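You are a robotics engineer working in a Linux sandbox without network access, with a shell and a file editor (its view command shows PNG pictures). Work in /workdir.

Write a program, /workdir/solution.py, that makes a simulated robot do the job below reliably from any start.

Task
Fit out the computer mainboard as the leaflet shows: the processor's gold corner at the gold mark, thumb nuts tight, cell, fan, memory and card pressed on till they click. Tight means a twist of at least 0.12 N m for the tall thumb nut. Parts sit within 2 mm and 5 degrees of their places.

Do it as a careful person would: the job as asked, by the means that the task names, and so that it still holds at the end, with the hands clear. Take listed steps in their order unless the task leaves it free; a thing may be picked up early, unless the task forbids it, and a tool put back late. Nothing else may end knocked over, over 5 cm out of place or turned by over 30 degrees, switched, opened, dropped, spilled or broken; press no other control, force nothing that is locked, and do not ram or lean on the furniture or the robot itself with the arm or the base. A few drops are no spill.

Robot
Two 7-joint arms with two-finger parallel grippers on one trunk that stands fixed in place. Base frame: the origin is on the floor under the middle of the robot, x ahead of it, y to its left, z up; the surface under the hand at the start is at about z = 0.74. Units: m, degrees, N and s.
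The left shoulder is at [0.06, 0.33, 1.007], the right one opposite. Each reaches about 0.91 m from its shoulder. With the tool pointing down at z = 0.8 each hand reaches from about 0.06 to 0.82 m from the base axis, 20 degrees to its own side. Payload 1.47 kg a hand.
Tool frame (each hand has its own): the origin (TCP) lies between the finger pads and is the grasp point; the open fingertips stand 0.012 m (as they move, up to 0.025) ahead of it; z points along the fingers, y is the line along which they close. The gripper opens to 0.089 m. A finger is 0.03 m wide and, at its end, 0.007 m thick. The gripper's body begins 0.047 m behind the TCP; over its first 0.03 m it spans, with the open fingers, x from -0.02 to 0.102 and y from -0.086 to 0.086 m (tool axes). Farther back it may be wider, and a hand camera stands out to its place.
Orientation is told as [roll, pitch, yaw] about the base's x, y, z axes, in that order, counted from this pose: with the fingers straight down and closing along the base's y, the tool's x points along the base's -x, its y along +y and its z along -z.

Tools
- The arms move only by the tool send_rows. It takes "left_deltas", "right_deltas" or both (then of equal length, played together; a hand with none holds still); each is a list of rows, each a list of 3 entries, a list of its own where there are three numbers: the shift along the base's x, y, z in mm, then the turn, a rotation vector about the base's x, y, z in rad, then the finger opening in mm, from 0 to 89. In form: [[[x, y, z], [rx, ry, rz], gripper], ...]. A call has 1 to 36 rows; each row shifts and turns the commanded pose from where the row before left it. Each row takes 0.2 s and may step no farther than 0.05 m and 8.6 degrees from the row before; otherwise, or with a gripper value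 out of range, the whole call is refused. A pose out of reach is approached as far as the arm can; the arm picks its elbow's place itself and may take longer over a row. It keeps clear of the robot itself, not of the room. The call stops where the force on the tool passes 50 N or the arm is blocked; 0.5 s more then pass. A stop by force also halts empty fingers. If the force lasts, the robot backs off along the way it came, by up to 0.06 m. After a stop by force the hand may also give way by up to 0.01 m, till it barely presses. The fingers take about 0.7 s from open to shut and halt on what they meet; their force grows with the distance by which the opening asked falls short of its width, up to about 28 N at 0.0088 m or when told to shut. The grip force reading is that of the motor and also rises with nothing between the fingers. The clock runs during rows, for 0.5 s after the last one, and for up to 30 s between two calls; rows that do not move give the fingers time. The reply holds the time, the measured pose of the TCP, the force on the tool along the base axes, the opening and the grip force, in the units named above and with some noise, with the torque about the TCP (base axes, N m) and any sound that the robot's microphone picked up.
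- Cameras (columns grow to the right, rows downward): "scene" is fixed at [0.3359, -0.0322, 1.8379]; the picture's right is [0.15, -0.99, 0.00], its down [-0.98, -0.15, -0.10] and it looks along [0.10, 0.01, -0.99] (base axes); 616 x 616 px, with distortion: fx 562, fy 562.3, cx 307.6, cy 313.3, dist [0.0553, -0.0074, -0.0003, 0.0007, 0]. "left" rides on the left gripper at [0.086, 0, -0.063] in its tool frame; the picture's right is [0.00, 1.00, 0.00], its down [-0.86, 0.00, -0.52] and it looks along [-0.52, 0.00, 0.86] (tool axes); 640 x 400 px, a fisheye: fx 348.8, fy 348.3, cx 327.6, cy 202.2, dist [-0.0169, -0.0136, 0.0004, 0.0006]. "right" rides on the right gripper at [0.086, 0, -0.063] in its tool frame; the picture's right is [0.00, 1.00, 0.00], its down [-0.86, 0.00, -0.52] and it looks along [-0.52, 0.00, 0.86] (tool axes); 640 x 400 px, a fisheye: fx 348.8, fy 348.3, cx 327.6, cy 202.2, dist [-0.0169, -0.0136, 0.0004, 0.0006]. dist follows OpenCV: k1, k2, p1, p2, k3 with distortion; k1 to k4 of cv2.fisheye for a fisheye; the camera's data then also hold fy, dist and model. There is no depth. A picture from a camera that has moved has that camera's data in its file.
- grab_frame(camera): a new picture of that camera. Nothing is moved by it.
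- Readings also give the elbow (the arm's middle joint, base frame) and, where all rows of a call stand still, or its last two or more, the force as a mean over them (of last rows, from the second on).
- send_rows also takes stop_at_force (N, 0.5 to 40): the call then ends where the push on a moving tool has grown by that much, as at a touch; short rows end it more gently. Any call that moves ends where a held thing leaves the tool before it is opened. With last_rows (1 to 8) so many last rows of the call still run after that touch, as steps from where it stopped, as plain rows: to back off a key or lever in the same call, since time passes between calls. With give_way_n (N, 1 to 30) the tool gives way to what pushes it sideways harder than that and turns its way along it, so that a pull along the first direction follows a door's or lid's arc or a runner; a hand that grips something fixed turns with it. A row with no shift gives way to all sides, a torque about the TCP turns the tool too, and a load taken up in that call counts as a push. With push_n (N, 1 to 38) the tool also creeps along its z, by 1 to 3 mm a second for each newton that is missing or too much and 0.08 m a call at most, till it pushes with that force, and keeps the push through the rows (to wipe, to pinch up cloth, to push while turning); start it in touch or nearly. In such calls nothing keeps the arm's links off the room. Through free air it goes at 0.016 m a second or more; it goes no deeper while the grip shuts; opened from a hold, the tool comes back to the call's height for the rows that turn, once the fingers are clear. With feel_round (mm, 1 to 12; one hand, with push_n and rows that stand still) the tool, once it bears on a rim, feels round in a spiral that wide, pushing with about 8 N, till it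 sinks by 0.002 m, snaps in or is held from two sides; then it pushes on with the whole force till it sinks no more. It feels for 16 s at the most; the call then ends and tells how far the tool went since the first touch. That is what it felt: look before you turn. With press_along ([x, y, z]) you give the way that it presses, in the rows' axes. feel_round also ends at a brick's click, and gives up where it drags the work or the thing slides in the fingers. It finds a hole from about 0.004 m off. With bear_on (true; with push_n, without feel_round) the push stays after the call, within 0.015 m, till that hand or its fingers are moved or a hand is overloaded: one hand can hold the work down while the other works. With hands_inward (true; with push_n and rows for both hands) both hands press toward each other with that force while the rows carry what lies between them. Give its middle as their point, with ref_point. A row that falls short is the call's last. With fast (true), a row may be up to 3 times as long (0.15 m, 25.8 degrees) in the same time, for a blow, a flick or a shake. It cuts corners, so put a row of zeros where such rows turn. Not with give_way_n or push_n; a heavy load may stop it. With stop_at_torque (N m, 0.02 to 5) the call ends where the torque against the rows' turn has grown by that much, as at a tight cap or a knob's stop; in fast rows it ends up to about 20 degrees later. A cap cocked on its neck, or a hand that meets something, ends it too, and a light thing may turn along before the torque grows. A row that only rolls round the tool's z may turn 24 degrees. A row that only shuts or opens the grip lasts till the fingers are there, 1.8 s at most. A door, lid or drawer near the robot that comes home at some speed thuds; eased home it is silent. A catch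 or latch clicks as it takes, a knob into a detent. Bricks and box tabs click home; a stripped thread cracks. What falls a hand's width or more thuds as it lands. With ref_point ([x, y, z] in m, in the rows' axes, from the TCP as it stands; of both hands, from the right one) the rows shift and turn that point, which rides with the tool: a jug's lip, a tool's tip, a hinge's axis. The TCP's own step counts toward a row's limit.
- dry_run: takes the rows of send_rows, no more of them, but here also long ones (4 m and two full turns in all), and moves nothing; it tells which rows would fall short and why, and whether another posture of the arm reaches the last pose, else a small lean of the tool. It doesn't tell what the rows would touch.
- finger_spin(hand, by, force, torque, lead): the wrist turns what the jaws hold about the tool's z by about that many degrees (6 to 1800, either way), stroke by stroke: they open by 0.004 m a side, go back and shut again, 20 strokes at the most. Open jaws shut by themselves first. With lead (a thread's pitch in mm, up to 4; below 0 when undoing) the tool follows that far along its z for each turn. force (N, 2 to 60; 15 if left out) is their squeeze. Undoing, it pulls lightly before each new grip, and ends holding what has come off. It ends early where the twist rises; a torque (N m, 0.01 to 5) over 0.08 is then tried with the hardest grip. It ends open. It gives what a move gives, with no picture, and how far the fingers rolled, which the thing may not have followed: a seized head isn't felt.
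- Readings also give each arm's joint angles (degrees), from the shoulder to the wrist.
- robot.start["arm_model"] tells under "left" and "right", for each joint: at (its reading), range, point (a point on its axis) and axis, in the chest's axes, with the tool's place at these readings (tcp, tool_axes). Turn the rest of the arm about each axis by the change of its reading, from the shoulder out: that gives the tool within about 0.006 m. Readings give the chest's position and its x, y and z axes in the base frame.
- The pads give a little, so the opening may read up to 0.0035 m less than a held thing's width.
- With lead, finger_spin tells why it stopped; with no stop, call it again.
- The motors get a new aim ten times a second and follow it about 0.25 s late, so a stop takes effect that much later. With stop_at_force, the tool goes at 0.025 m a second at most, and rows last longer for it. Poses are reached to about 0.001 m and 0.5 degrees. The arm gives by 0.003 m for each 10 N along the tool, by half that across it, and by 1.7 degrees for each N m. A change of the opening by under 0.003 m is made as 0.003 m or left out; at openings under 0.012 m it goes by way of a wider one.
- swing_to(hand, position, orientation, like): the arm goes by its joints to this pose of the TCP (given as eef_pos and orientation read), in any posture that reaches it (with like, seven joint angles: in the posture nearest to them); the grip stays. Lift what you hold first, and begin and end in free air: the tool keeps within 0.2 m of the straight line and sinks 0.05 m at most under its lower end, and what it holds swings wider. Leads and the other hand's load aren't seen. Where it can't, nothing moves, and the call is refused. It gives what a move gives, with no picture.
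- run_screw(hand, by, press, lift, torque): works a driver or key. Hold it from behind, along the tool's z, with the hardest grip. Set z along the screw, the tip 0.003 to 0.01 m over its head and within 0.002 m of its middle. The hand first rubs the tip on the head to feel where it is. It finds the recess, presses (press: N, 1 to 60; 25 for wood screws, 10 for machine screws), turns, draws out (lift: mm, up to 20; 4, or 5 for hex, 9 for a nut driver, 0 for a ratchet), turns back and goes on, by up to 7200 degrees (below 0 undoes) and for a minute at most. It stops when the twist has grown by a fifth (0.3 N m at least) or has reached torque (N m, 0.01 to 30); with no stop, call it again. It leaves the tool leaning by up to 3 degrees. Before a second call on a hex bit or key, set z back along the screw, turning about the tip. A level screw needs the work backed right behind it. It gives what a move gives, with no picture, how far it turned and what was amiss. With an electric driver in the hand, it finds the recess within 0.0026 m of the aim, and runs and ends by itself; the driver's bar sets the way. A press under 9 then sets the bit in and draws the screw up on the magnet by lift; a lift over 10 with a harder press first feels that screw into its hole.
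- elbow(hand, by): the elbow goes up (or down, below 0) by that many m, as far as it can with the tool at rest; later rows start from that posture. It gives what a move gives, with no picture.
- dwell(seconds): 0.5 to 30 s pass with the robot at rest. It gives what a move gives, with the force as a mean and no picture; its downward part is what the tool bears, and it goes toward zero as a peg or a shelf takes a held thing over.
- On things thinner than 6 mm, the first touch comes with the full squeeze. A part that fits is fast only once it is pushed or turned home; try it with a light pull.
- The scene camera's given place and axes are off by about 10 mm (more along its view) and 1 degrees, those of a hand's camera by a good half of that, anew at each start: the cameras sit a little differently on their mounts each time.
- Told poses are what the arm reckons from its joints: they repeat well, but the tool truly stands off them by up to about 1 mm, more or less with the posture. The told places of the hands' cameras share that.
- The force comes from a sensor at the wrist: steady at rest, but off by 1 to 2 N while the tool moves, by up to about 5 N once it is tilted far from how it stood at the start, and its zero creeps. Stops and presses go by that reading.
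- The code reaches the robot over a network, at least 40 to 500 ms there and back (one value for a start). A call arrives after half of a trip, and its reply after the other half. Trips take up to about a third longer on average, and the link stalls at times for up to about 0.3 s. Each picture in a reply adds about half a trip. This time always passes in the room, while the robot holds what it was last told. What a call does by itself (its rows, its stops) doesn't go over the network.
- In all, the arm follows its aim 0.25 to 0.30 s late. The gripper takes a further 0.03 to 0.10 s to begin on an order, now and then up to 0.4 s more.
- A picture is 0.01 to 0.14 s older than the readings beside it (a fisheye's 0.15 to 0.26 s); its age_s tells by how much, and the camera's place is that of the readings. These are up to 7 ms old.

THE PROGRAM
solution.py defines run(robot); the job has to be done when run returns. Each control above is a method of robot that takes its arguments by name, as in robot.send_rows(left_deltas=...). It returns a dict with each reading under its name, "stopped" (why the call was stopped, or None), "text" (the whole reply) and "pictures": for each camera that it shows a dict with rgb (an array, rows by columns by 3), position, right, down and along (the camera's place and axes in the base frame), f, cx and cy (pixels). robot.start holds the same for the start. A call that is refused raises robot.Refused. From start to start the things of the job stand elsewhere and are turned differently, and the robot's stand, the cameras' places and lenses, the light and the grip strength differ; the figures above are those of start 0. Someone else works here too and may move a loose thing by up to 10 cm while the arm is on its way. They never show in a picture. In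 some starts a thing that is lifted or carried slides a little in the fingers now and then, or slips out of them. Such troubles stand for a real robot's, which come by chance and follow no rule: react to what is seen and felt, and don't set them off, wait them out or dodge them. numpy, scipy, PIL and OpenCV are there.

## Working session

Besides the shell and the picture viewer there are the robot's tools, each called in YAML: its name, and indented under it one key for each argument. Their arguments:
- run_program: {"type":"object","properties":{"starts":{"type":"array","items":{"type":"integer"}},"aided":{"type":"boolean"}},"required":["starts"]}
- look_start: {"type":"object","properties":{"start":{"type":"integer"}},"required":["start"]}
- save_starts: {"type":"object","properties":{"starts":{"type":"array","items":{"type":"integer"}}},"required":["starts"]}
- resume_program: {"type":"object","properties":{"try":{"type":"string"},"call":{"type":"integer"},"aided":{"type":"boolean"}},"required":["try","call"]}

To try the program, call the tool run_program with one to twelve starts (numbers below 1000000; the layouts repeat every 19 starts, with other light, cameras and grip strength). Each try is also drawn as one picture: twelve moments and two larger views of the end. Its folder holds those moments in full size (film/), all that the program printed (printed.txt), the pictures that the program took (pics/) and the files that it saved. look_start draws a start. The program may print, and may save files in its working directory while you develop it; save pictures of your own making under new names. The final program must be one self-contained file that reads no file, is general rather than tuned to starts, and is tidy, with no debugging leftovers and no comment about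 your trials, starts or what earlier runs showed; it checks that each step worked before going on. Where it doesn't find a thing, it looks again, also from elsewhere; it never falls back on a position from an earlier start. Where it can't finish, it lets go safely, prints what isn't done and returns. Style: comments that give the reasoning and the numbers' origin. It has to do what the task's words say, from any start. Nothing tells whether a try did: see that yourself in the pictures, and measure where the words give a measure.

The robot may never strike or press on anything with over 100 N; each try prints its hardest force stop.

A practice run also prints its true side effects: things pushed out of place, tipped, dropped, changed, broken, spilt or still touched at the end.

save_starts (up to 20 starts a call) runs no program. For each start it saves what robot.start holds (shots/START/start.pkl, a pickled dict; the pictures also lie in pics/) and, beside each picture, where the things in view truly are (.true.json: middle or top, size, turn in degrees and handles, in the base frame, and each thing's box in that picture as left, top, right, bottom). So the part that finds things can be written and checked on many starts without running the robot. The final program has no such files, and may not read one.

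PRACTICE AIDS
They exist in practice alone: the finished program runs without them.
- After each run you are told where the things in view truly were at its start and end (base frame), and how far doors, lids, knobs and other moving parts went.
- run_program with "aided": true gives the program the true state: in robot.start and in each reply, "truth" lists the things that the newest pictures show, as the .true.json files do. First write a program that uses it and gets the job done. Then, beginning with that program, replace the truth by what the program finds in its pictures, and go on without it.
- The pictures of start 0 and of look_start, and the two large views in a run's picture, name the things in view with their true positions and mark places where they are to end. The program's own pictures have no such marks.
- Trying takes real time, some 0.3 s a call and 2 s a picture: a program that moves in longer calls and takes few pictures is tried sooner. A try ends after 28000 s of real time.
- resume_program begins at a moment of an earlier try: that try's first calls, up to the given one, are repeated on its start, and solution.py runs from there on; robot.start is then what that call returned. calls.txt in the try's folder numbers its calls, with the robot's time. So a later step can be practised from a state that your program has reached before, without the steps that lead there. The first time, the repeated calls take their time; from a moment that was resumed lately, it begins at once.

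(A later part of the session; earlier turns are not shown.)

View /workdir/v/m0.png

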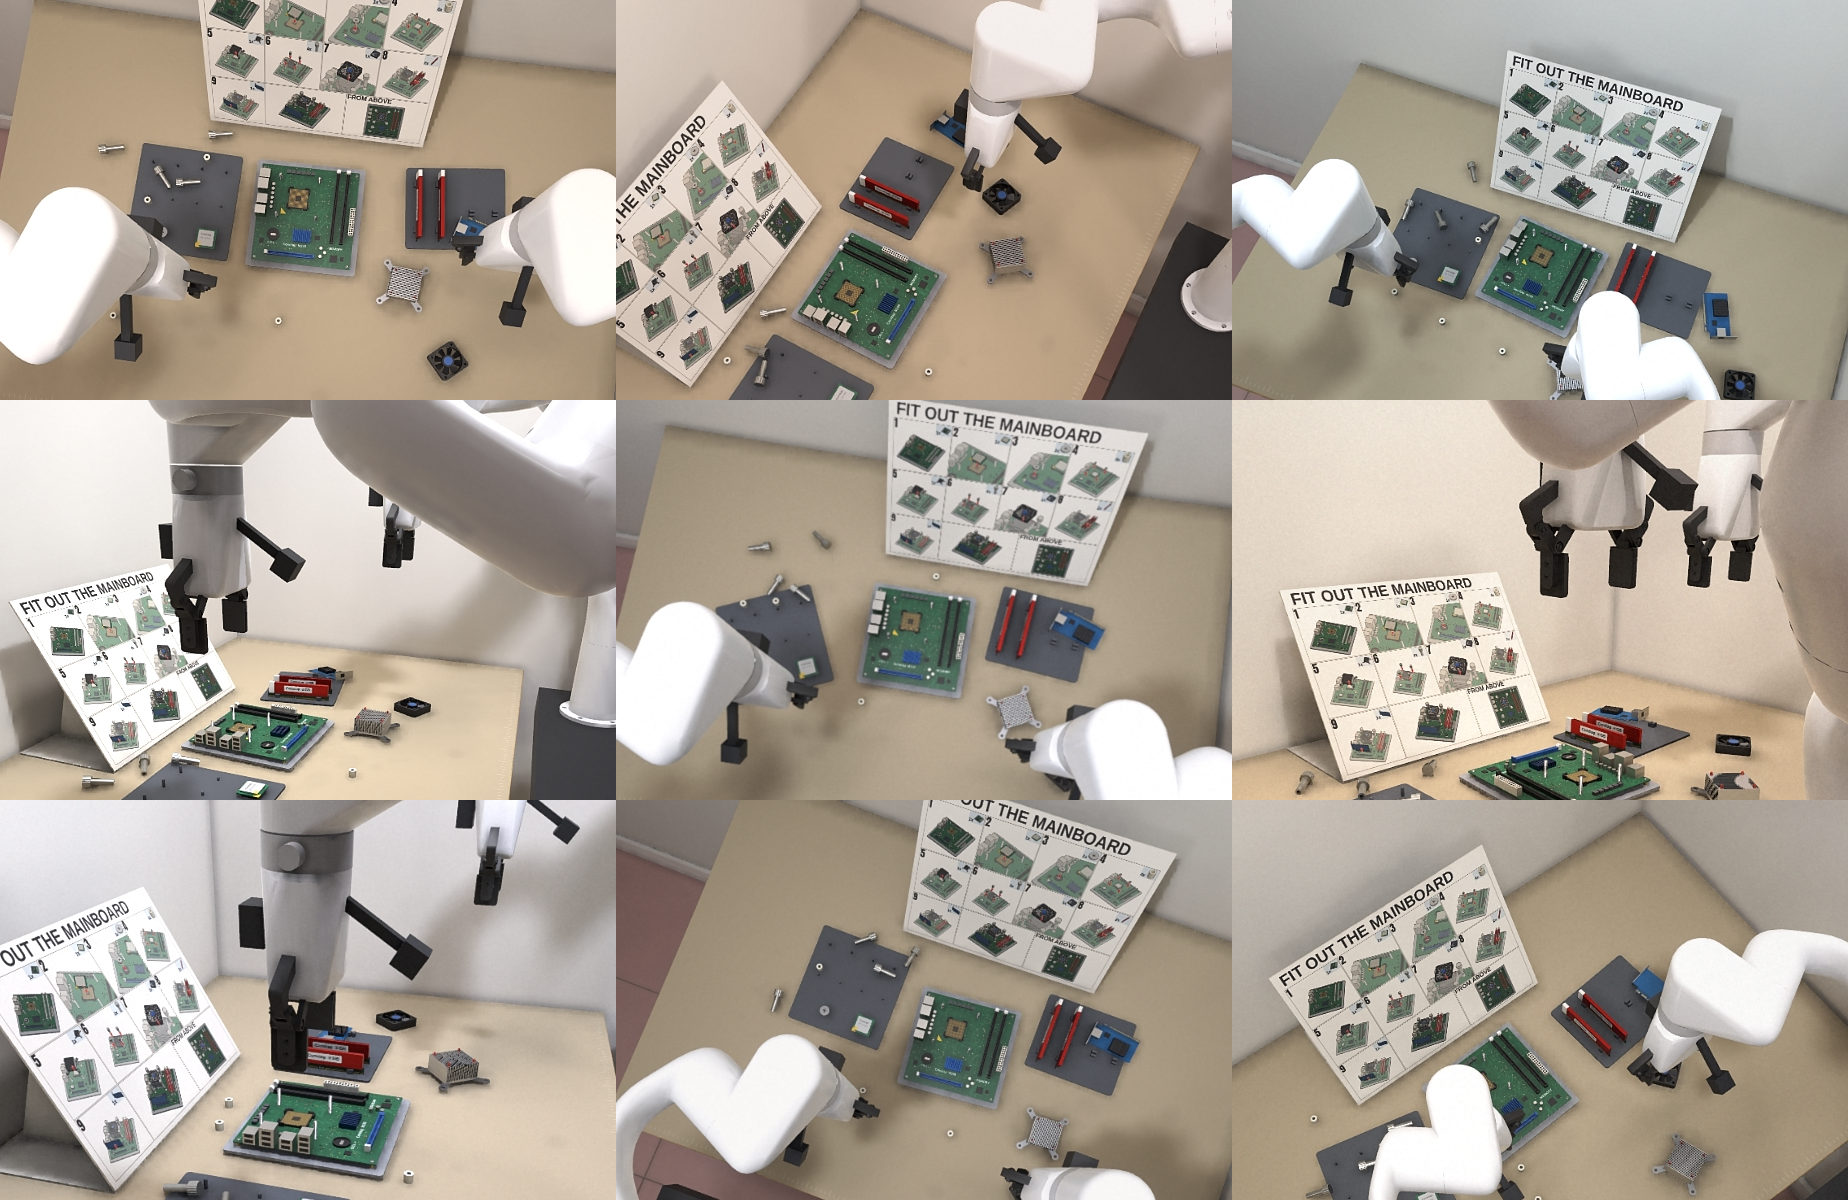

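View /workdir/v/m1.png

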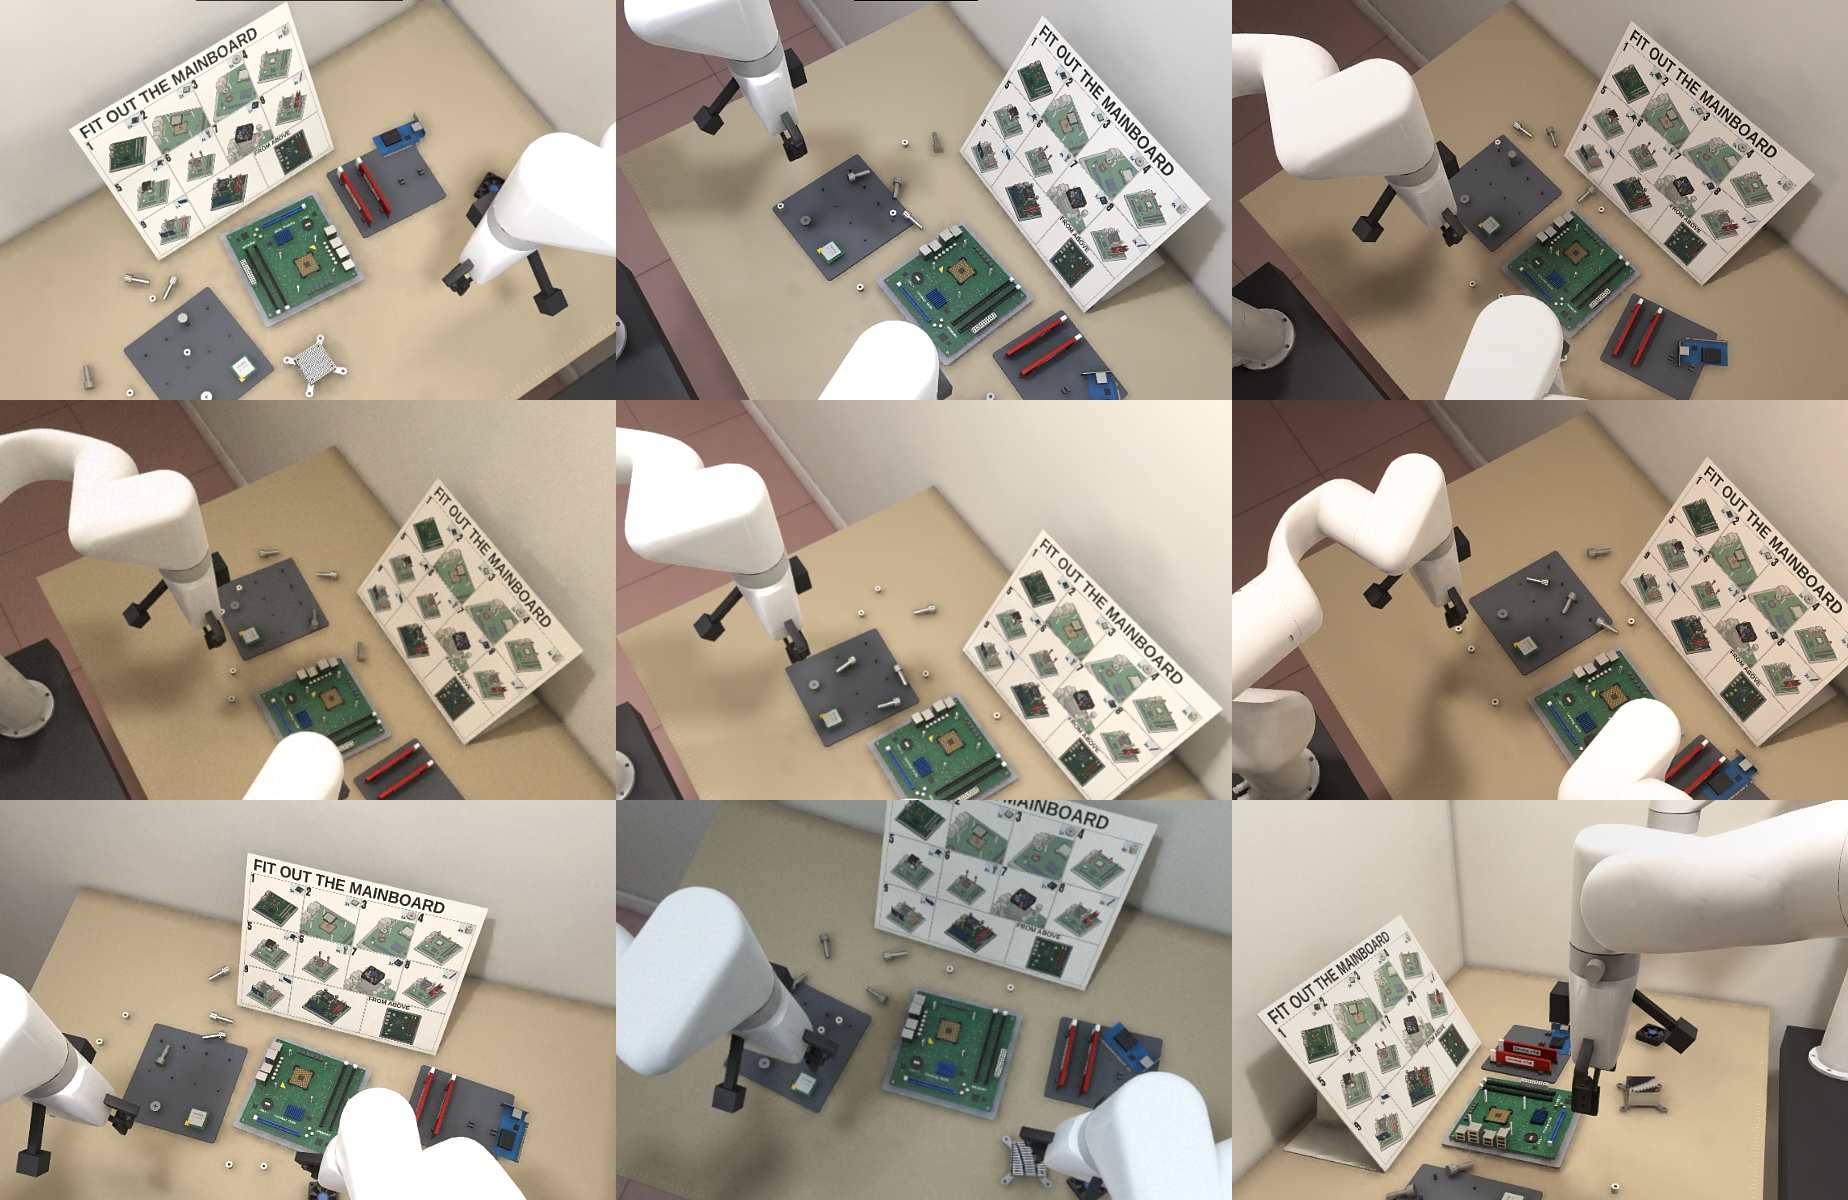

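View /workdir/v/a.png

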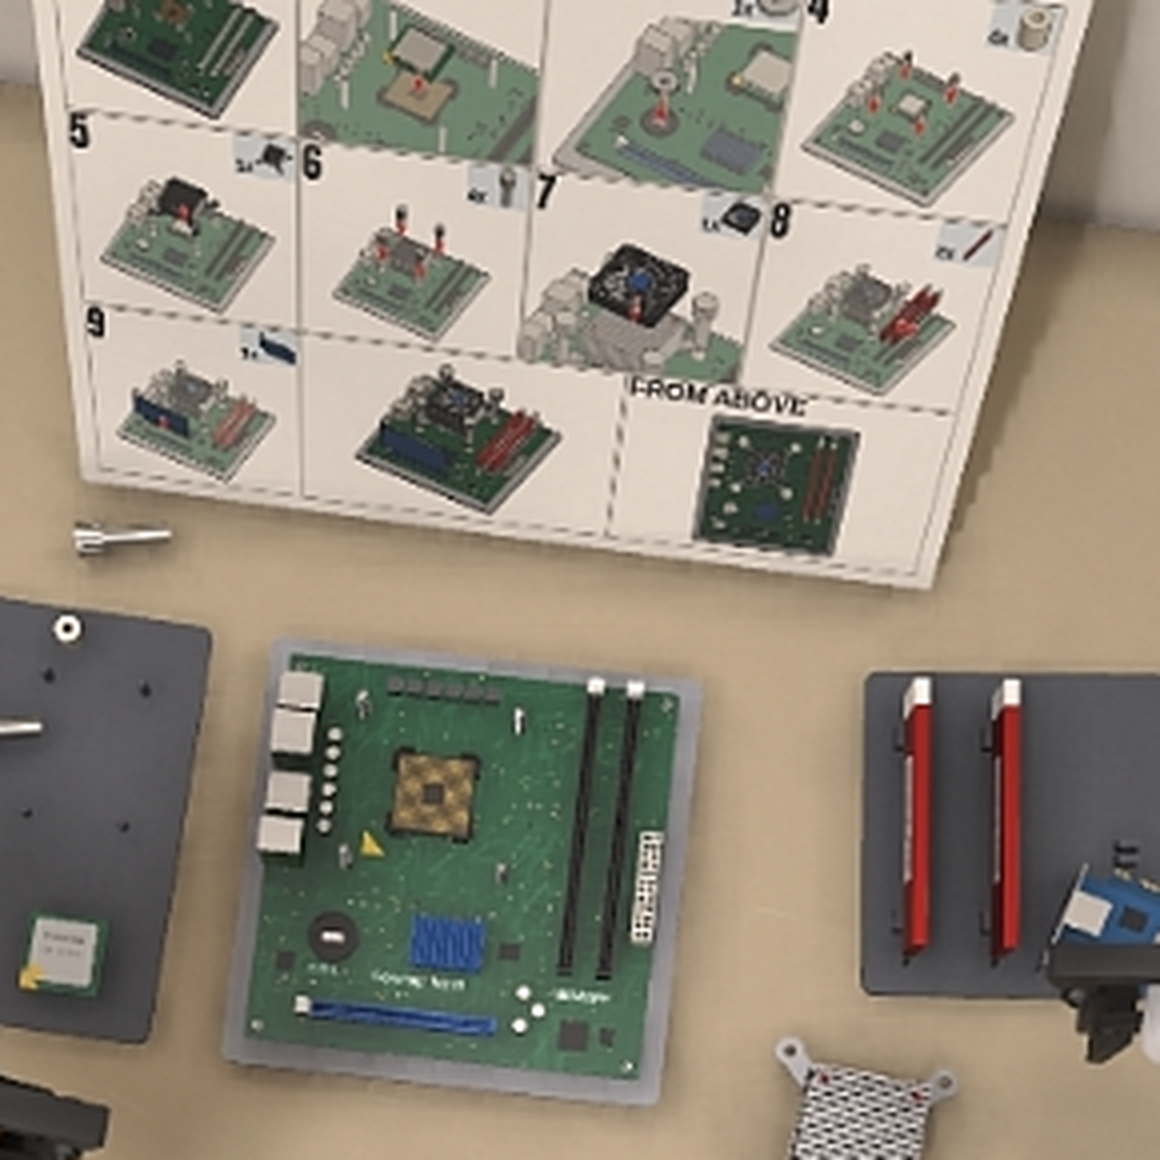

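```bash
cd /workdir; python -c "
import json,pickle
for i in range(19):
    T={}
    for c in ['scene','left','right']:
        for t in json.load(open(f'shots/{i}/pics/000_{c}.true.json'))['things']:
            T[(t['name'],tuple(t['centre']))]=t
    d=pickle.load(open(f'shots/{i}/start.pkl','rb'))
    print('==',i,'L',d['left_eef_pos'],'R',d['right_eef_pos'],'cam',d['pictures']['scene']['position'],d['pictures']['scene']['rgb'].shape,d['pictures']['scene']['f'], d['chest position'], d['pictures']['left']['f'],d['pictures']['left']['rgb'].shape, d['pictures']['left']['model'])
    s=''
    for k in sorted(T):
        t=T[k]; s+=f\"{t['name'].split()[-1]}({t['centre'][0]},{t['centre'][1]},{t['centre'][2]};y{t['yaw']:.0f},t{t['tilt']}) \"
    print(s)
"
```

```text
== 0 L [0.4264, 0.1797, 1.0766] R [0.5413, -0.2852, 0.9875] cam [ 0.3359 -0.0322  1.8379] (616, 616, 3) 562.0 [0.0002, 0.0001, 1.0071] 348.8 (400, 640, 3) fisheye
cell(0.56,0.29,0.753;y-90,t0) mainboard(0.629,0.021,0.761;y-88,t0) sink(0.524,-0.182,0.759;y176,t0) stick(0.679,-0.189,0.761;y-83,t3) stick(0.684,-0.231,0.761;y-83,t3) card(0.636,-0.314,0.752;y-105,t90) spacer(0.388,0.355,0.746;y30,t0) spacer(0.423,0.043,0.746;y33,t0) spacer(0.618,0.328,0.75;y126,t0) spacer(0.718,0.228,0.75;y-31,t0) processor(0.56,0.205,0.753;y-90,t0) fan(0.394,-0.282,0.747;y132,t0) nut(0.664,0.257,0.752;y-75,t83) nut(0.666,0.306,0.752;y-138,t83) nut(0.711,0.417,0.747;y-5,t83) nut(0.77,0.211,0.747;y-8,t83) 
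== 1 L [0.4701, 0.6435, 0.9854] R [0.5042, -0.2407, 0.9825] cam [0.2766 0.3978 1.9043] (616, 616, 3) 688.2 [0.0002, 0.0002, 1.007] 348.8 (400, 640, 3) fisheye
cell(0.56,0.24,0.753;y-90,t0) mainboard(0.618,-0.035,0.761;y-90,t0) sink(0.431,-0.222,0.759;y128,t0) stick(0.69,-0.236,0.761;y-89,t3) stick(0.69,-0.194,0.761;y-89,t3) card(0.645,-0.441,0.748;y170,t90) spacer(0.453,0.045,0.746;y-147,t0) spacer(0.468,0.218,0.746;y-69,t0) spacer(0.478,0.338,0.746;y-2,t0) spacer(0.773,0.194,0.746;y-116,t0) processor(0.56,0.155,0.753;y-90,t0) fan(0.499,-0.342,0.747;y-21,t0) nut(0.67,0.281,0.752;y67,t83) nut(0.706,0.185,0.752;y-69,t83) nut(0.739,0.154,0.75;y8,t76) nut(0.755,0.077,0.748;y-136,t83) 
== 2 L [0.4915, 0.251, 0.9984] R [0.4356, -0.1563, 1.0096] cam [ 0.1337 -0.1863  2.073 ] (616, 616, 3) 688.0 [-0.0, 0.0, 1.007] 348.8 (400, 640, 3) fisheye
cell(0.61,0.29,0.753;y-90,t0) mainboard(0.683,0.025,0.761;y-96,t0) sink(0.492,-0.107,0.759;y-65,t0) stick(0.738,-0.176,0.761;y-92,t3) stick(0.739,-0.134,0.761;y-92,t3) card(0.725,-0.344,0.75;y20,t92) spacer(0.496,0.04,0.746;y-16,t0) spacer(0.512,0.179,0.746;y74,t0) spacer(0.537,0.298,0.746;y118,t0) spacer(0.707,0.18,0.75;y-42,t0) processor(0.61,0.205,0.753;y-90,t0) fan(0.595,-0.421,0.747;y11,t0) nut(0.719,0.353,0.752;y-178,t83) nut(0.723,0.276,0.752;y45,t83) nut(0.751,0.174,0.752;y-19,t83) nut(0.86,0.257,0.747;y-80,t83) 
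== 3 L [0.5512, 0.3044, 1.0202] R [0.4382, -0.1501, 1.0554] cam [0.2196 0.8855 1.1988] (616, 616, 3) 578.4 [0.0001, -0.0001, 1.007] 348.8 (400, 640, 3) fisheye
cell(0.56,0.29,0.753;y-90,t0) mainboard(0.637,0.009,0.761;y-92,t0) sink(0.452,-0.088,0.759;y-1,t0) stick(0.642,-0.188,0.761;y-80,t3) stick(0.649,-0.229,0.761;y-80,t3) card(0.632,-0.369,0.751;y-35,t93) spacer(0.437,0.091,0.746;y-61,t0) spacer(0.449,0.347,0.746;y-154,t0) spacer(0.552,0.389,0.746;y-154,t0) spacer(0.629,0.452,0.746;y-28,t0) processor(0.56,0.205,0.753;y-90,t0) fan(0.403,-0.222,0.747;y63,t0) nut(0.706,0.156,0.75;y-155,t76) nut(0.735,0.396,0.747;y-118,t83) nut(0.76,0.195,0.747;y57,t83) nut(0.794,0.264,0.747;y-84,t83) 
== 4 L [0.4219, 0.1905, 1.0513] R [0.3987, -0.2352, 1.0405] cam [ 0.3167 -0.0589  1.8244] (616, 616, 3) 545.0 [0.0002, 0.0001, 1.0071] 348.8 (400, 640, 3) fisheye
cell(0.489,0.3,0.753;y-66,t0) mainboard(0.618,0.015,0.761;y-90,t0) sink(0.503,-0.2,0.759;y-153,t0) stick(0.674,-0.197,0.761;y-96,t3) stick(0.679,-0.155,0.761;y-96,t3) card(0.69,-0.301,0.752;y-110,t90) spacer(0.474,0.103,0.746;y-14,t0) spacer(0.633,0.376,0.75;y-153,t0) spacer(0.649,0.311,0.75;y45,t0) spacer(0.756,-0.002,0.746;y-3,t0) processor(0.525,0.223,0.753;y-66,t0) fan(0.402,-0.313,0.747;y-34,t0) nut(0.673,0.265,0.752;y-118,t83) nut(0.682,0.322,0.749;y145,t90) nut(0.759,0.37,0.747;y37,t83) nut(0.797,0.248,0.748;y53,t83) 
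== 5 L [0.3885, 0.2514, 1.0672] R [0.4556, -0.0813, 1.0425] cam [-0.0592  0.7362  1.1402] (616, 616, 3) 681.9 [-0.0001, 0.0, 1.007] 348.8 (400, 640, 3) fisheye
cell(0.56,0.39,0.753;y-90,t0) mainboard(0.583,0.095,0.761;y86,t0) sink(0.38,-0.037,0.759;y-39,t0) stick(0.656,-0.062,0.761;y-89,t3) stick(0.657,-0.104,0.761;y-89,t3) card(0.738,-0.22,0.751;y16,t90) spacer(0.396,0.262,0.746;y52,t0) spacer(0.494,0.392,0.746;y-54,t0) spacer(0.497,0.242,0.746;y135,t0) spacer(0.592,0.455,0.75;y-160,t0) processor(0.56,0.305,0.753;y-90,t0) fan(0.494,-0.227,0.747;y-58,t0) nut(0.663,0.306,0.752;y54,t83) nut(0.743,0.324,0.749;y149,t90) nut(0.753,0.202,0.748;y-47,t83) nut(0.821,0.373,0.747;y72,t83) 
== 6 L [0.5563, 0.3499, 0.9811] R [0.4302, -0.1705, 1.0202] cam [0.3724 0.9534 1.2443] (616, 616, 3) 726.6 [0.0001, -0.0, 1.007] 348.8 (400, 640, 3) fisheye
cell(0.56,0.39,0.753;y-90,t0) mainboard(0.602,0.101,0.761;y-91,t0) sink(0.447,-0.115,0.759;y37,t0) stick(0.647,-0.121,0.761;y-91,t3) stick(0.648,-0.079,0.761;y-91,t3) card(0.664,-0.214,0.752;y-91,t90) spacer(0.467,0.198,0.746;y7,t0) spacer(0.737,0.145,0.746;y132,t0) spacer(0.749,0.079,0.746;y-25,t0) spacer(0.762,0.405,0.746;y-24,t0) processor(0.56,0.305,0.753;y-90,t0) fan(0.572,-0.317,0.747;y-42,t0) nut(0.658,0.323,0.752;y-73,t83) nut(0.705,0.446,0.752;y-89,t83) nut(0.707,0.525,0.747;y3,t83) nut(0.718,0.306,0.751;y2,t81) 
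== 7 L [0.4339, 0.1616, 1.0098] R [0.4186, -0.1978, 1.0412] cam [ 0.3965 -0.0062  1.8563] (616, 616, 3) 529.3 [0.0, 0.0001, 1.007] 348.8 (400, 640, 3) fisheye
cell(0.61,0.29,0.753;y-90,t0) mainboard(0.638,0.003,0.761;y-84,t0) sink(0.531,-0.218,0.759;y-87,t0) stick(0.733,-0.197,0.761;y-90,t3) stick(0.733,-0.155,0.761;y-90,t3) card(0.758,-0.288,0.752;y-97,t90) spacer(0.464,-0.042,0.746;y53,t0) spacer(0.483,0.157,0.746;y26,t0) spacer(0.505,0.261,0.746;y-119,t0) spacer(0.692,0.333,0.75;y-157,t0) processor(0.61,0.205,0.753;y-90,t0) fan(0.408,-0.23,0.747;y51,t0) nut(0.594,0.393,0.747;y115,t83) nut(0.731,0.203,0.752;y-92,t83) nut(0.779,0.163,0.749;y164,t90) nut(0.782,0.267,0.749;y127,t90) 
== 8 L [0.4959, 0.1989, 0.989] R [0.4463, -0.1243, 1.0169] cam [0.1623 0.3107 2.1094] (616, 616, 3) 782.4 [-0.0, 0.0001, 1.0072] 348.8 (400, 640, 3) fisheye
cell(0.569,0.374,0.753;y-102,t0) mainboard(0.645,0.071,0.761;y-86,t0) sink(0.338,-0.119,0.759;y112,t0) stick(0.65,-0.134,0.761;y-84,t3) stick(0.654,-0.176,0.761;y-84,t3) card(0.635,-0.299,0.748;y-167,t90) spacer(0.44,0.133,0.746;y163,t0) spacer(0.506,0.122,0.746;y-69,t0) spacer(0.688,0.301,0.75;y-132,t0) spacer(0.808,0.375,0.746;y-93,t0) processor(0.552,0.291,0.753;y-102,t0) fan(0.5,-0.204,0.747;y-52,t0) nut(0.633,0.306,0.755;y-11,t94) nut(0.672,0.335,0.752;y-107,t83) nut(0.683,0.439,0.75;y72,t78) nut(0.701,0.256,0.752;y-107,t83) 
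== 9 L [0.2897, 0.6581, 1.0566] R [0.3881, -0.0556, 1.07] cam [0.2761 0.3075 1.8888] (616, 616, 3) 621.1 [0.0, -0.0001, 1.0069] 348.8 (400, 640, 3) fisheye
cell(0.513,0.381,0.753;y-84,t0) mainboard(0.656,0.104,0.761;y84,t0) sink(0.452,0.184,0.759;y0,t0) stick(0.684,-0.107,0.761;y-96,t3) stick(0.688,-0.066,0.761;y-96,t3) card(0.753,-0.222,0.751;y81,t91) spacer(0.51,0.413,0.75;y-130,t0) spacer(0.597,0.493,0.746;y95,t0) spacer(0.603,0.368,0.75;y-83,t0) spacer(0.731,0.37,0.746;y139,t0) processor(0.521,0.297,0.753;y-84,t0) fan(0.551,-0.306,0.747;y-66,t0) nut(0.653,0.341,0.766;y96,t0) nut(0.666,0.544,0.747;y51,t83) nut(0.732,0.333,0.748;y179,t83) nut(0.781,0.376,0.747;y-67,t83) 
== 10 L [0.5188, 0.3348, 1.0149] R [0.4354, -0.1571, 1.0393] cam [ 0.3852 -0.2913  1.7725] (616, 616, 3) 600.6 [0.0001, 0.0, 1.0071] 348.8 (400, 640, 3) fisheye
cell(0.503,0.333,0.753;y-85,t0) mainboard(0.666,0.055,0.761;y-85,t0) sink(0.563,-0.178,0.759;y-101,t0) stick(0.733,-0.147,0.761;y-90,t3) stick(0.733,-0.105,0.761;y-90,t3) card(0.766,-0.261,0.752;y-118,t89) spacer(0.477,0.386,0.75;y-132,t0) spacer(0.52,0.154,0.746;y99,t0) spacer(0.654,0.253,0.75;y-141,t0) spacer(0.763,0.382,0.746;y-70,t0) processor(0.51,0.248,0.753;y-85,t0) fan(0.504,-0.347,0.747;y-127,t0) nut(0.643,0.366,0.752;y-8,t83) nut(0.68,0.22,0.75;y-71,t76) nut(0.69,0.299,0.749;y-135,t90) nut(0.819,0.35,0.748;y65,t83) 
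== 11 L [0.4374, 0.1509, 1.0506] R [0.3663, -0.139, 1.0899] cam [ 0.3207 -0.207   1.7718] (616, 616, 3) 507.8 [-0.0, 0.0001, 1.0069] 348.8 (400, 640, 3) fisheye
cell(0.56,0.29,0.753;y-90,t0) mainboard(0.618,0.015,0.761;y-90,t0) sink(0.429,-0.093,0.759;y-154,t0) stick(0.613,-0.154,0.761;y-70,t3) stick(0.627,-0.194,0.761;y-70,t3) card(0.69,-0.293,0.752;y-47,t91) spacer(0.446,0.132,0.746;y-149,t0) spacer(0.472,0.071,0.746;y-99,t0) spacer(0.705,0.345,0.75;y127,t0) spacer(0.763,0.071,0.746;y-134,t0) processor(0.56,0.205,0.753;y-90,t0) fan(0.447,-0.282,0.747;y-68,t0) nut(0.696,0.284,0.766;y90,t0) nut(0.762,0.12,0.747;y-113,t83) nut(0.771,0.333,0.748;y-174,t83) nut(0.808,0.274,0.748;y-113,t83) 
== 12 L [0.4352, 0.158, 1.027] R [0.4114, -0.2125, 1.0215] cam [ 0.3394 -0.3451  1.8064] (616, 616, 3) 558.5 [0.0001, -0.0, 1.0071] 348.8 (400, 640, 3) fisheye
cell(0.549,0.325,0.753;y-95,t0) mainboard(0.582,0.005,0.761;y-93,t0) sink(0.469,-0.189,0.759;y-27,t0) stick(0.643,-0.159,0.761;y-87,t3) stick(0.645,-0.201,0.761;y-87,t3) card(0.71,-0.343,0.75;y157,t88) spacer(0.437,0.129,0.746;y172,t0) spacer(0.47,0.185,0.746;y-65,t0) spacer(0.517,0.324,0.75;y-24,t0) spacer(0.579,0.359,0.75;y61,t0) processor(0.542,0.24,0.753;y-95,t0) fan(0.383,-0.385,0.747;y49,t0) nut(0.684,0.207,0.752;y60,t83) nut(0.687,0.415,0.747;y-131,t83) nut(0.73,0.087,0.747;y126,t83) nut(0.771,0.294,0.747;y75,t83) 
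== 13 L [0.4588, 0.2331, 1.0475] R [0.4248, -0.1825, 1.0071] cam [ 0.369  -0.2965  1.8037] (616, 616, 3) 583.0 [0.0, 0.0001, 1.0071] 348.8 (400, 640, 3) fisheye
cell(0.488,0.291,0.753;y-94,t0) mainboard(0.615,0.02,0.761;y-91,t0) sink(0.337,-0.046,0.759;y-108,t0) stick(0.672,-0.217,0.761;y-99,t3) stick(0.679,-0.176,0.761;y-99,t3) card(0.734,-0.334,0.752;y-88,t89) spacer(0.656,0.391,0.746;y-92,t0) spacer(0.691,0.192,0.746;y-27,t0) spacer(0.719,0.427,0.746;y156,t0) spacer(0.758,0.037,0.746;y-120,t0) processor(0.481,0.206,0.753;y-94,t0) fan(0.462,-0.303,0.747;y-73,t0) nut(0.564,0.297,0.752;y-175,t83) nut(0.592,0.174,0.752;y163,t83) nut(0.647,0.214,0.752;y-98,t83) nut(0.775,0.326,0.747;y93,t83) 
== 14 L [0.4194, 0.3307, 1.0258] R [0.4531, -0.0979, 1.0405] cam [ 0.1929 -0.287   2.0886] (616, 616, 3) 777.2 [-0.0, 0.0001, 1.0071] 348.8 (400, 640, 3) fisheye
cell(0.56,0.39,0.753;y-90,t0) mainboard(0.602,0.108,0.761;y-92,t0) sink(0.487,-0.095,0.759;y-142,t0) stick(0.653,-0.048,0.761;y-82,t3) stick(0.658,-0.09,0.761;y-82,t3) card(0.712,-0.113,0.751;y-176,t90) spacer(0.448,0.241,0.746;y55,t0) spacer(0.47,0.36,0.746;y-104,t0) spacer(0.472,0.41,0.746;y-44,t0) spacer(0.759,0.239,0.746;y147,t0) processor(0.56,0.305,0.753;y-90,t0) fan(0.426,-0.237,0.747;y29,t0) nut(0.659,0.414,0.752;y128,t83) nut(0.678,0.339,0.752;y-149,t83) nut(0.713,0.257,0.75;y-61,t76) nut(0.8,0.405,0.747;y46,t83) 
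== 15 L [0.4174, 0.2002, 1.0807] R [0.4331, -0.1628, 1.0044] cam [ 0.2485 -0.1395  1.8008] (616, 616, 3) 583.3 [-0.0001, -0.0001, 1.007] 348.8 (400, 640, 3) fisheye
cell(0.543,0.236,0.753;y-91,t0) mainboard(0.638,-0.034,0.761;y-96,t0) sink(0.397,-0.239,0.759;y-125,t0) stick(0.685,-0.299,0.761;y-96,t3) stick(0.689,-0.257,0.761;y-96,t3) card(0.67,-0.434,0.751;y175,t84) spacer(0.47,0.065,0.746;y32,t0) spacer(0.484,0.001,0.746;y-148,t0) spacer(0.645,0.39,0.746;y-98,t0) spacer(0.714,0.362,0.746;y44,t0) processor(0.541,0.151,0.753;y-91,t0) fan(0.455,-0.12,0.747;y100,t0) nut(0.65,0.258,0.751;y-71,t83) nut(0.718,0.175,0.749;y24,t90) nut(0.761,0.172,0.748;y-89,t83) nut(0.859,0.211,0.747;y69,t83) 
== 16 L [0.423, 0.1882, 1.0834] R [0.4119, -0.2111, 1.037] cam [ 0.2425 -0.0686  1.7932] (616, 616, 3) 588.8 [0.0, -0.0001, 1.0071] 348.8 (400, 640, 3) fisheye
cell(0.469,0.323,0.753;y-98,t0) mainboard(0.605,0.005,0.761;y-87,t0) sink(0.453,-0.182,0.759;y-165,t0) stick(0.66,-0.191,0.761;y-85,t3) stick(0.663,-0.233,0.761;y-85,t3) card(0.716,-0.299,0.752;y57,t90) spacer(0.563,0.248,0.75;y-171,t0) spacer(0.592,0.224,0.75;y-92,t0) spacer(0.758,0.063,0.746;y-136,t0) spacer(0.759,-0.057,0.746;y-165,t0) processor(0.457,0.239,0.753;y-98,t0) fan(0.449,-0.295,0.747;y54,t0) nut(0.639,0.328,0.75;y-23,t77) nut(0.666,0.178,0.748;y160,t83) nut(0.727,0.304,0.747;y142,t83) nut(0.754,0.172,0.748;y-57,t83) 
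== 17 L [0.4474, 0.2425, 0.9915] R [0.4401, -0.144, 1.044] cam [0.3289 0.8188 1.3994] (616, 616, 3) 579.8 [0.0002, -0.0002, 1.007] 348.8 (400, 640, 3) fisheye
cell(0.56,0.34,0.753;y-90,t0) mainboard(0.622,0.052,0.761;y-88,t0) sink(0.423,-0.084,0.759;y-73,t0) stick(0.673,-0.144,0.761;y-91,t3) stick(0.674,-0.102,0.761;y-91,t3) card(0.628,-0.232,0.751;y95,t90) spacer(0.39,0.283,0.746;y34,t0) spacer(0.418,0.171,0.746;y153,t0) spacer(0.477,0.407,0.746;y143,t0) spacer(0.684,0.312,0.75;y94,t0) processor(0.56,0.255,0.753;y-90,t0) fan(0.442,-0.318,0.747;y-110,t0) nut(0.667,0.207,0.75;y-124,t76) nut(0.729,0.288,0.75;y24,t76) nut(0.74,0.34,0.75;y35,t76) nut(0.829,0.39,0.747;y61,t83) 
== 18 L [0.3811, 0.2627, 1.057] R [0.4461, -0.1223, 0.993] cam [0.3251 0.2379 1.8695] (616, 616, 3) 511.3 [-0.0, 0.0, 1.0072] 348.8 (400, 640, 3) fisheye
cell(0.56,0.34,0.753;y-90,t0) mainboard(0.643,0.056,0.761;y-94,t0) sink(0.461,-0.172,0.759;y-163,t0) stick(0.683,-0.148,0.761;y-90,t3) stick(0.683,-0.106,0.761;y-90,t3) card(0.814,-0.298,0.748;y-151,t90) spacer(0.45,0.145,0.746;y86,t0) spacer(0.456,0.249,0.746;y-30,t0) spacer(0.483,0.421,0.746;y-123,t0) spacer(0.753,0.245,0.746;y-159,t0) processor(0.56,0.255,0.753;y-90,t0) fan(0.418,-0.287,0.747;y102,t0) nut(0.649,0.259,0.752;y-76,t83) nut(0.696,0.286,0.766;y90,t0) nut(0.733,0.31,0.749;y-164,t90) nut(0.785,0.361,0.748;y136,t83) 
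```

look_start:
  start: 5

```text
clock: 0.0
left_eef_pos: [0.3885, 0.2514, 1.0672]
left_orientation: [0.1, -0.1, 0.1]
left_ft_force: [0.0, 0.0, 0.0]
left_wrist_torque: [0.0, 0.0, 0.0]
left_opening: 0.0887
left_finger_force: 0.1
left_joint angles: [81.7, -46.7, -45.2, 124.3, -31.2, 92.1, -134.1]
left_elbow: [0.0698, 0.521, 1.2349]
right_eef_pos: [0.4556, -0.0813, 1.0425]
right_orientation: [0.0, -0.1, 0.1]
right_ft_force: [0.0, 0.0, 0.0]
right_wrist_torque: [0.0, 0.0, 0.0]
right_opening: 0.0887
right_finger_force: 0.0
right_joint angles: [26.8, -2.5, 5.2, 107.3, 0.2, 75.1, -148.1]
right_elbow: [0.093, -0.3081, 1.3021]
chest position: [-0.0001, 0.0, 1.007]
chest axes: [[1.0, 0.0004, 0.0], [-0.0004, 1.0, 0.0], [0.0, 0.0, 1.0]]
pictures: runs/002_start5/pics/000_scene.png, runs/002_start5/pics/000_right.png, runs/002_start5/pics/000_left.png
```

View /workdir/runs/002_start5/pics/000_scene.png

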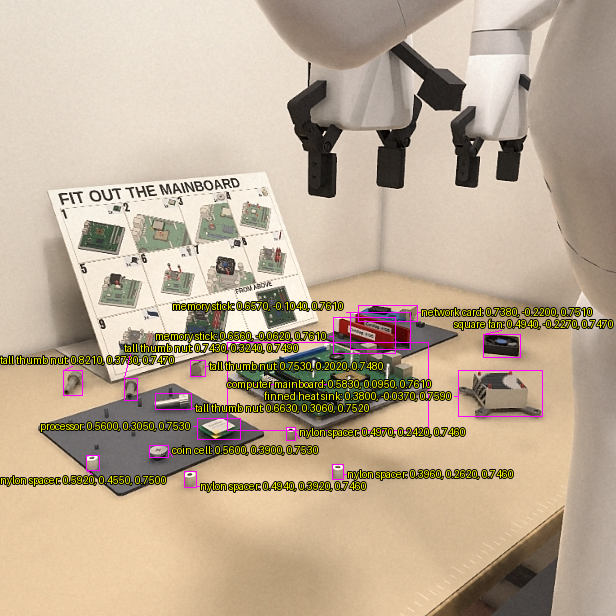

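```bash
cd /workdir; python -c "
from PIL import Image
W=Image.new('RGB',(640*3,400*3))
for j,i in enumerate([0,1,2,3,4,5,6,7,8]):
    W.paste(Image.open(f'shots/{i}/pics/000_left.png'),((j%3)*640,(j//3)*400))
W.save('v/m0.png')
"; ls -R runs
```

```text
runs:
002_start5

runs/002_start5:
pics

runs/002_start5/pics:
000_left.json
000_left.png
000_right.json
000_right.png
000_scene.json
000_scene.png
```

View /workdir/v/m0.png

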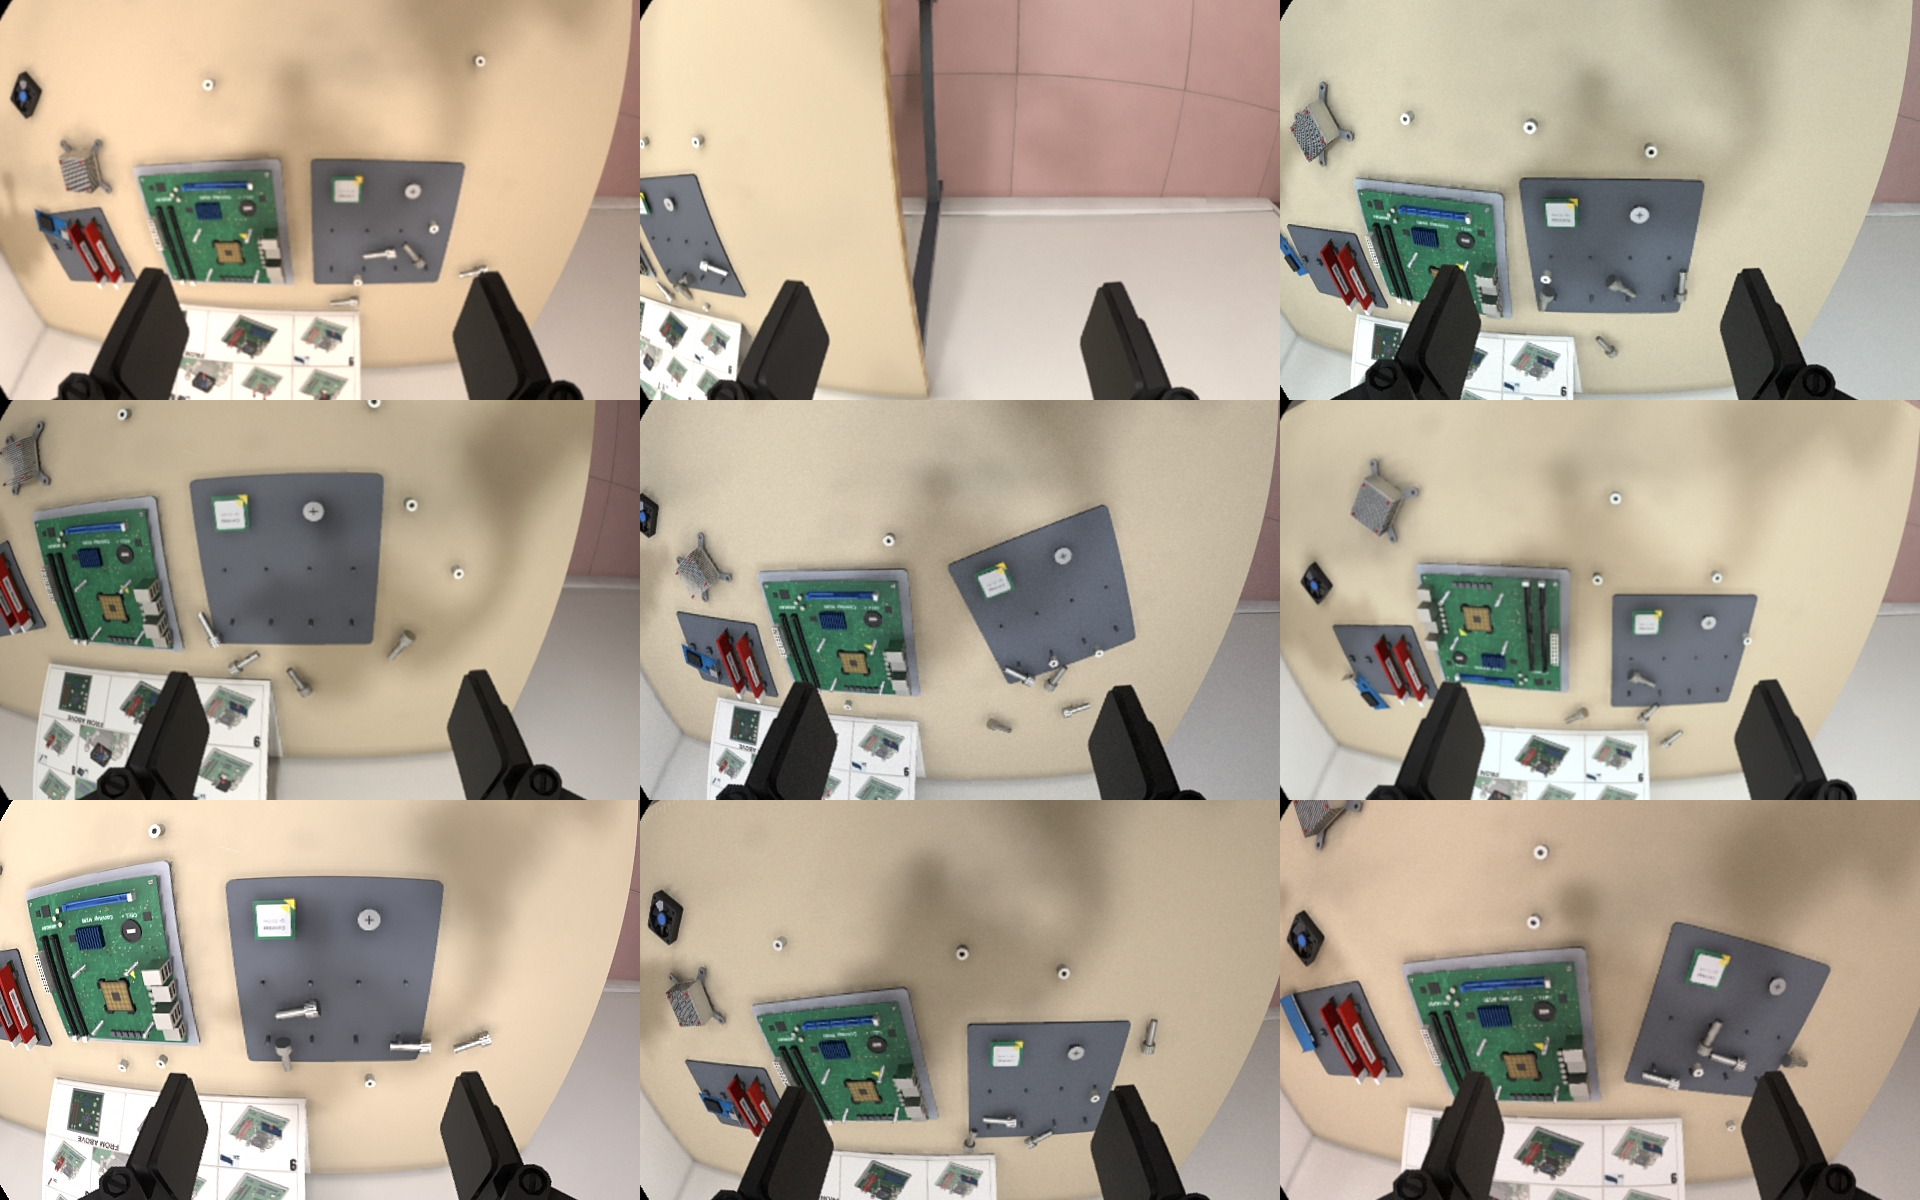

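```bash
cd /workdir; cat > base.py <<'EOF'
import numpy as np, time, pickle, os
from scipy.spatial.transform import Rotation as Rot
R0=np.diag([-1.,1.,-1.])
def rot(rpy): return Rot.from_euler('xyz',rpy,degrees=True).as_matrix()@R0
def rpy(R): return Rot.from_matrix(R@R0).as_euler('xyz',degrees=True)
class Arm:
    def __init__(s,robot,name):
        s.r=robot; s.n=name; s.last=robot.start
        s.p=np.array(robot.start[name+'_eef_pos']); s.R=rot(robot.start[name+'_orientation']); s.g=robot.start[name+'_opening']*1000
        s.g=min(s.g,89)
    def rows(s,p,R,g,step=0.045,ang=8.0,minrows=1):
        d=np.array(p)-s.p; rv=Rot.from_matrix(R@s.R.T).as_rotvec()
        n=max(minrows,int(np.ceil(max(np.linalg.norm(d)/step,np.degrees(np.linalg.norm(rv))/ang))))
        return [[list(d/n*1000),list(rv/n),g] for _ in range(n)]
    def go(s,p=None,R=None,g=None,step=0.045,ang=8.0,hold=0,**kw):
        p=s.p if p is None else np.array(p,float); R=s.R if R is None else R; g=s.g if g is None else g
        rows=s.rows(p,R,g,step,ang)+[[[0,0,0],[0,0,0],g]]*hold
        for i in range(0,len(rows),36):
            t=time.time()
            r=s.r.send_rows(**{s.n+'_deltas':rows[i:i+36]},**kw)
            if r['stopped']: break
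        s.last=r; s.g=g
        s.p=p; s.R=R
        mp=np.array(r[s.n+'_eef_pos']); mR=rot(r[s.n+'_orientation'])
        if r['stopped'] or kw: s.p=mp; s.R=mR
        print(s.n,'go',np.round(p,4),np.round(rpy(R),1),g,'->',mp,r[s.n+'_orientation'],'F',r[s.n+'_ft_force'],'open',r[s.n+'_opening'],r[s.n+'_finger_force'],'stop',r['stopped'],'pics',list(r.get('pictures',{})),'%.1fs'%(time.time()-t))
        return r
EOF
cat > solution.py <<'EOF'
import sys,os
print(os.getcwd(), os.listdir('.'), __file__)
sys.path.insert(0,'/workdir')
from base import *
def run(robot):
    print(dir(robot))
    L=Arm(robot,'left'); R=Arm(robot,'right')
    print(robot.start.get('truth'))
    r=R.go([0.45,-0.35,0.95],rot([0,0,0]))
    print(r['text']); print(r.keys())
    # leaflet
    for p,o in [([0.66,0.12,0.98],[0,-25,0]),([0.70,0.12,0.90],[0,-25,0]),([0.66,-0.02,0.98],[0,-25,0]),([0.70,-0.02,0.90],[0,-25,0]),([0.64,0.02,0.88],[0,0,0]),([0.64,0.02,0.83],[0,0,0]),([0.70,0.02,0.84],[0,25,0])]:
        L.go(p,rot(o))
        t=time.time();r=robot.grab_frame(camera='left'); print(time.time()-t)
    print(r['text']); print(r.keys())
EOF
```

```text
(no output)
```

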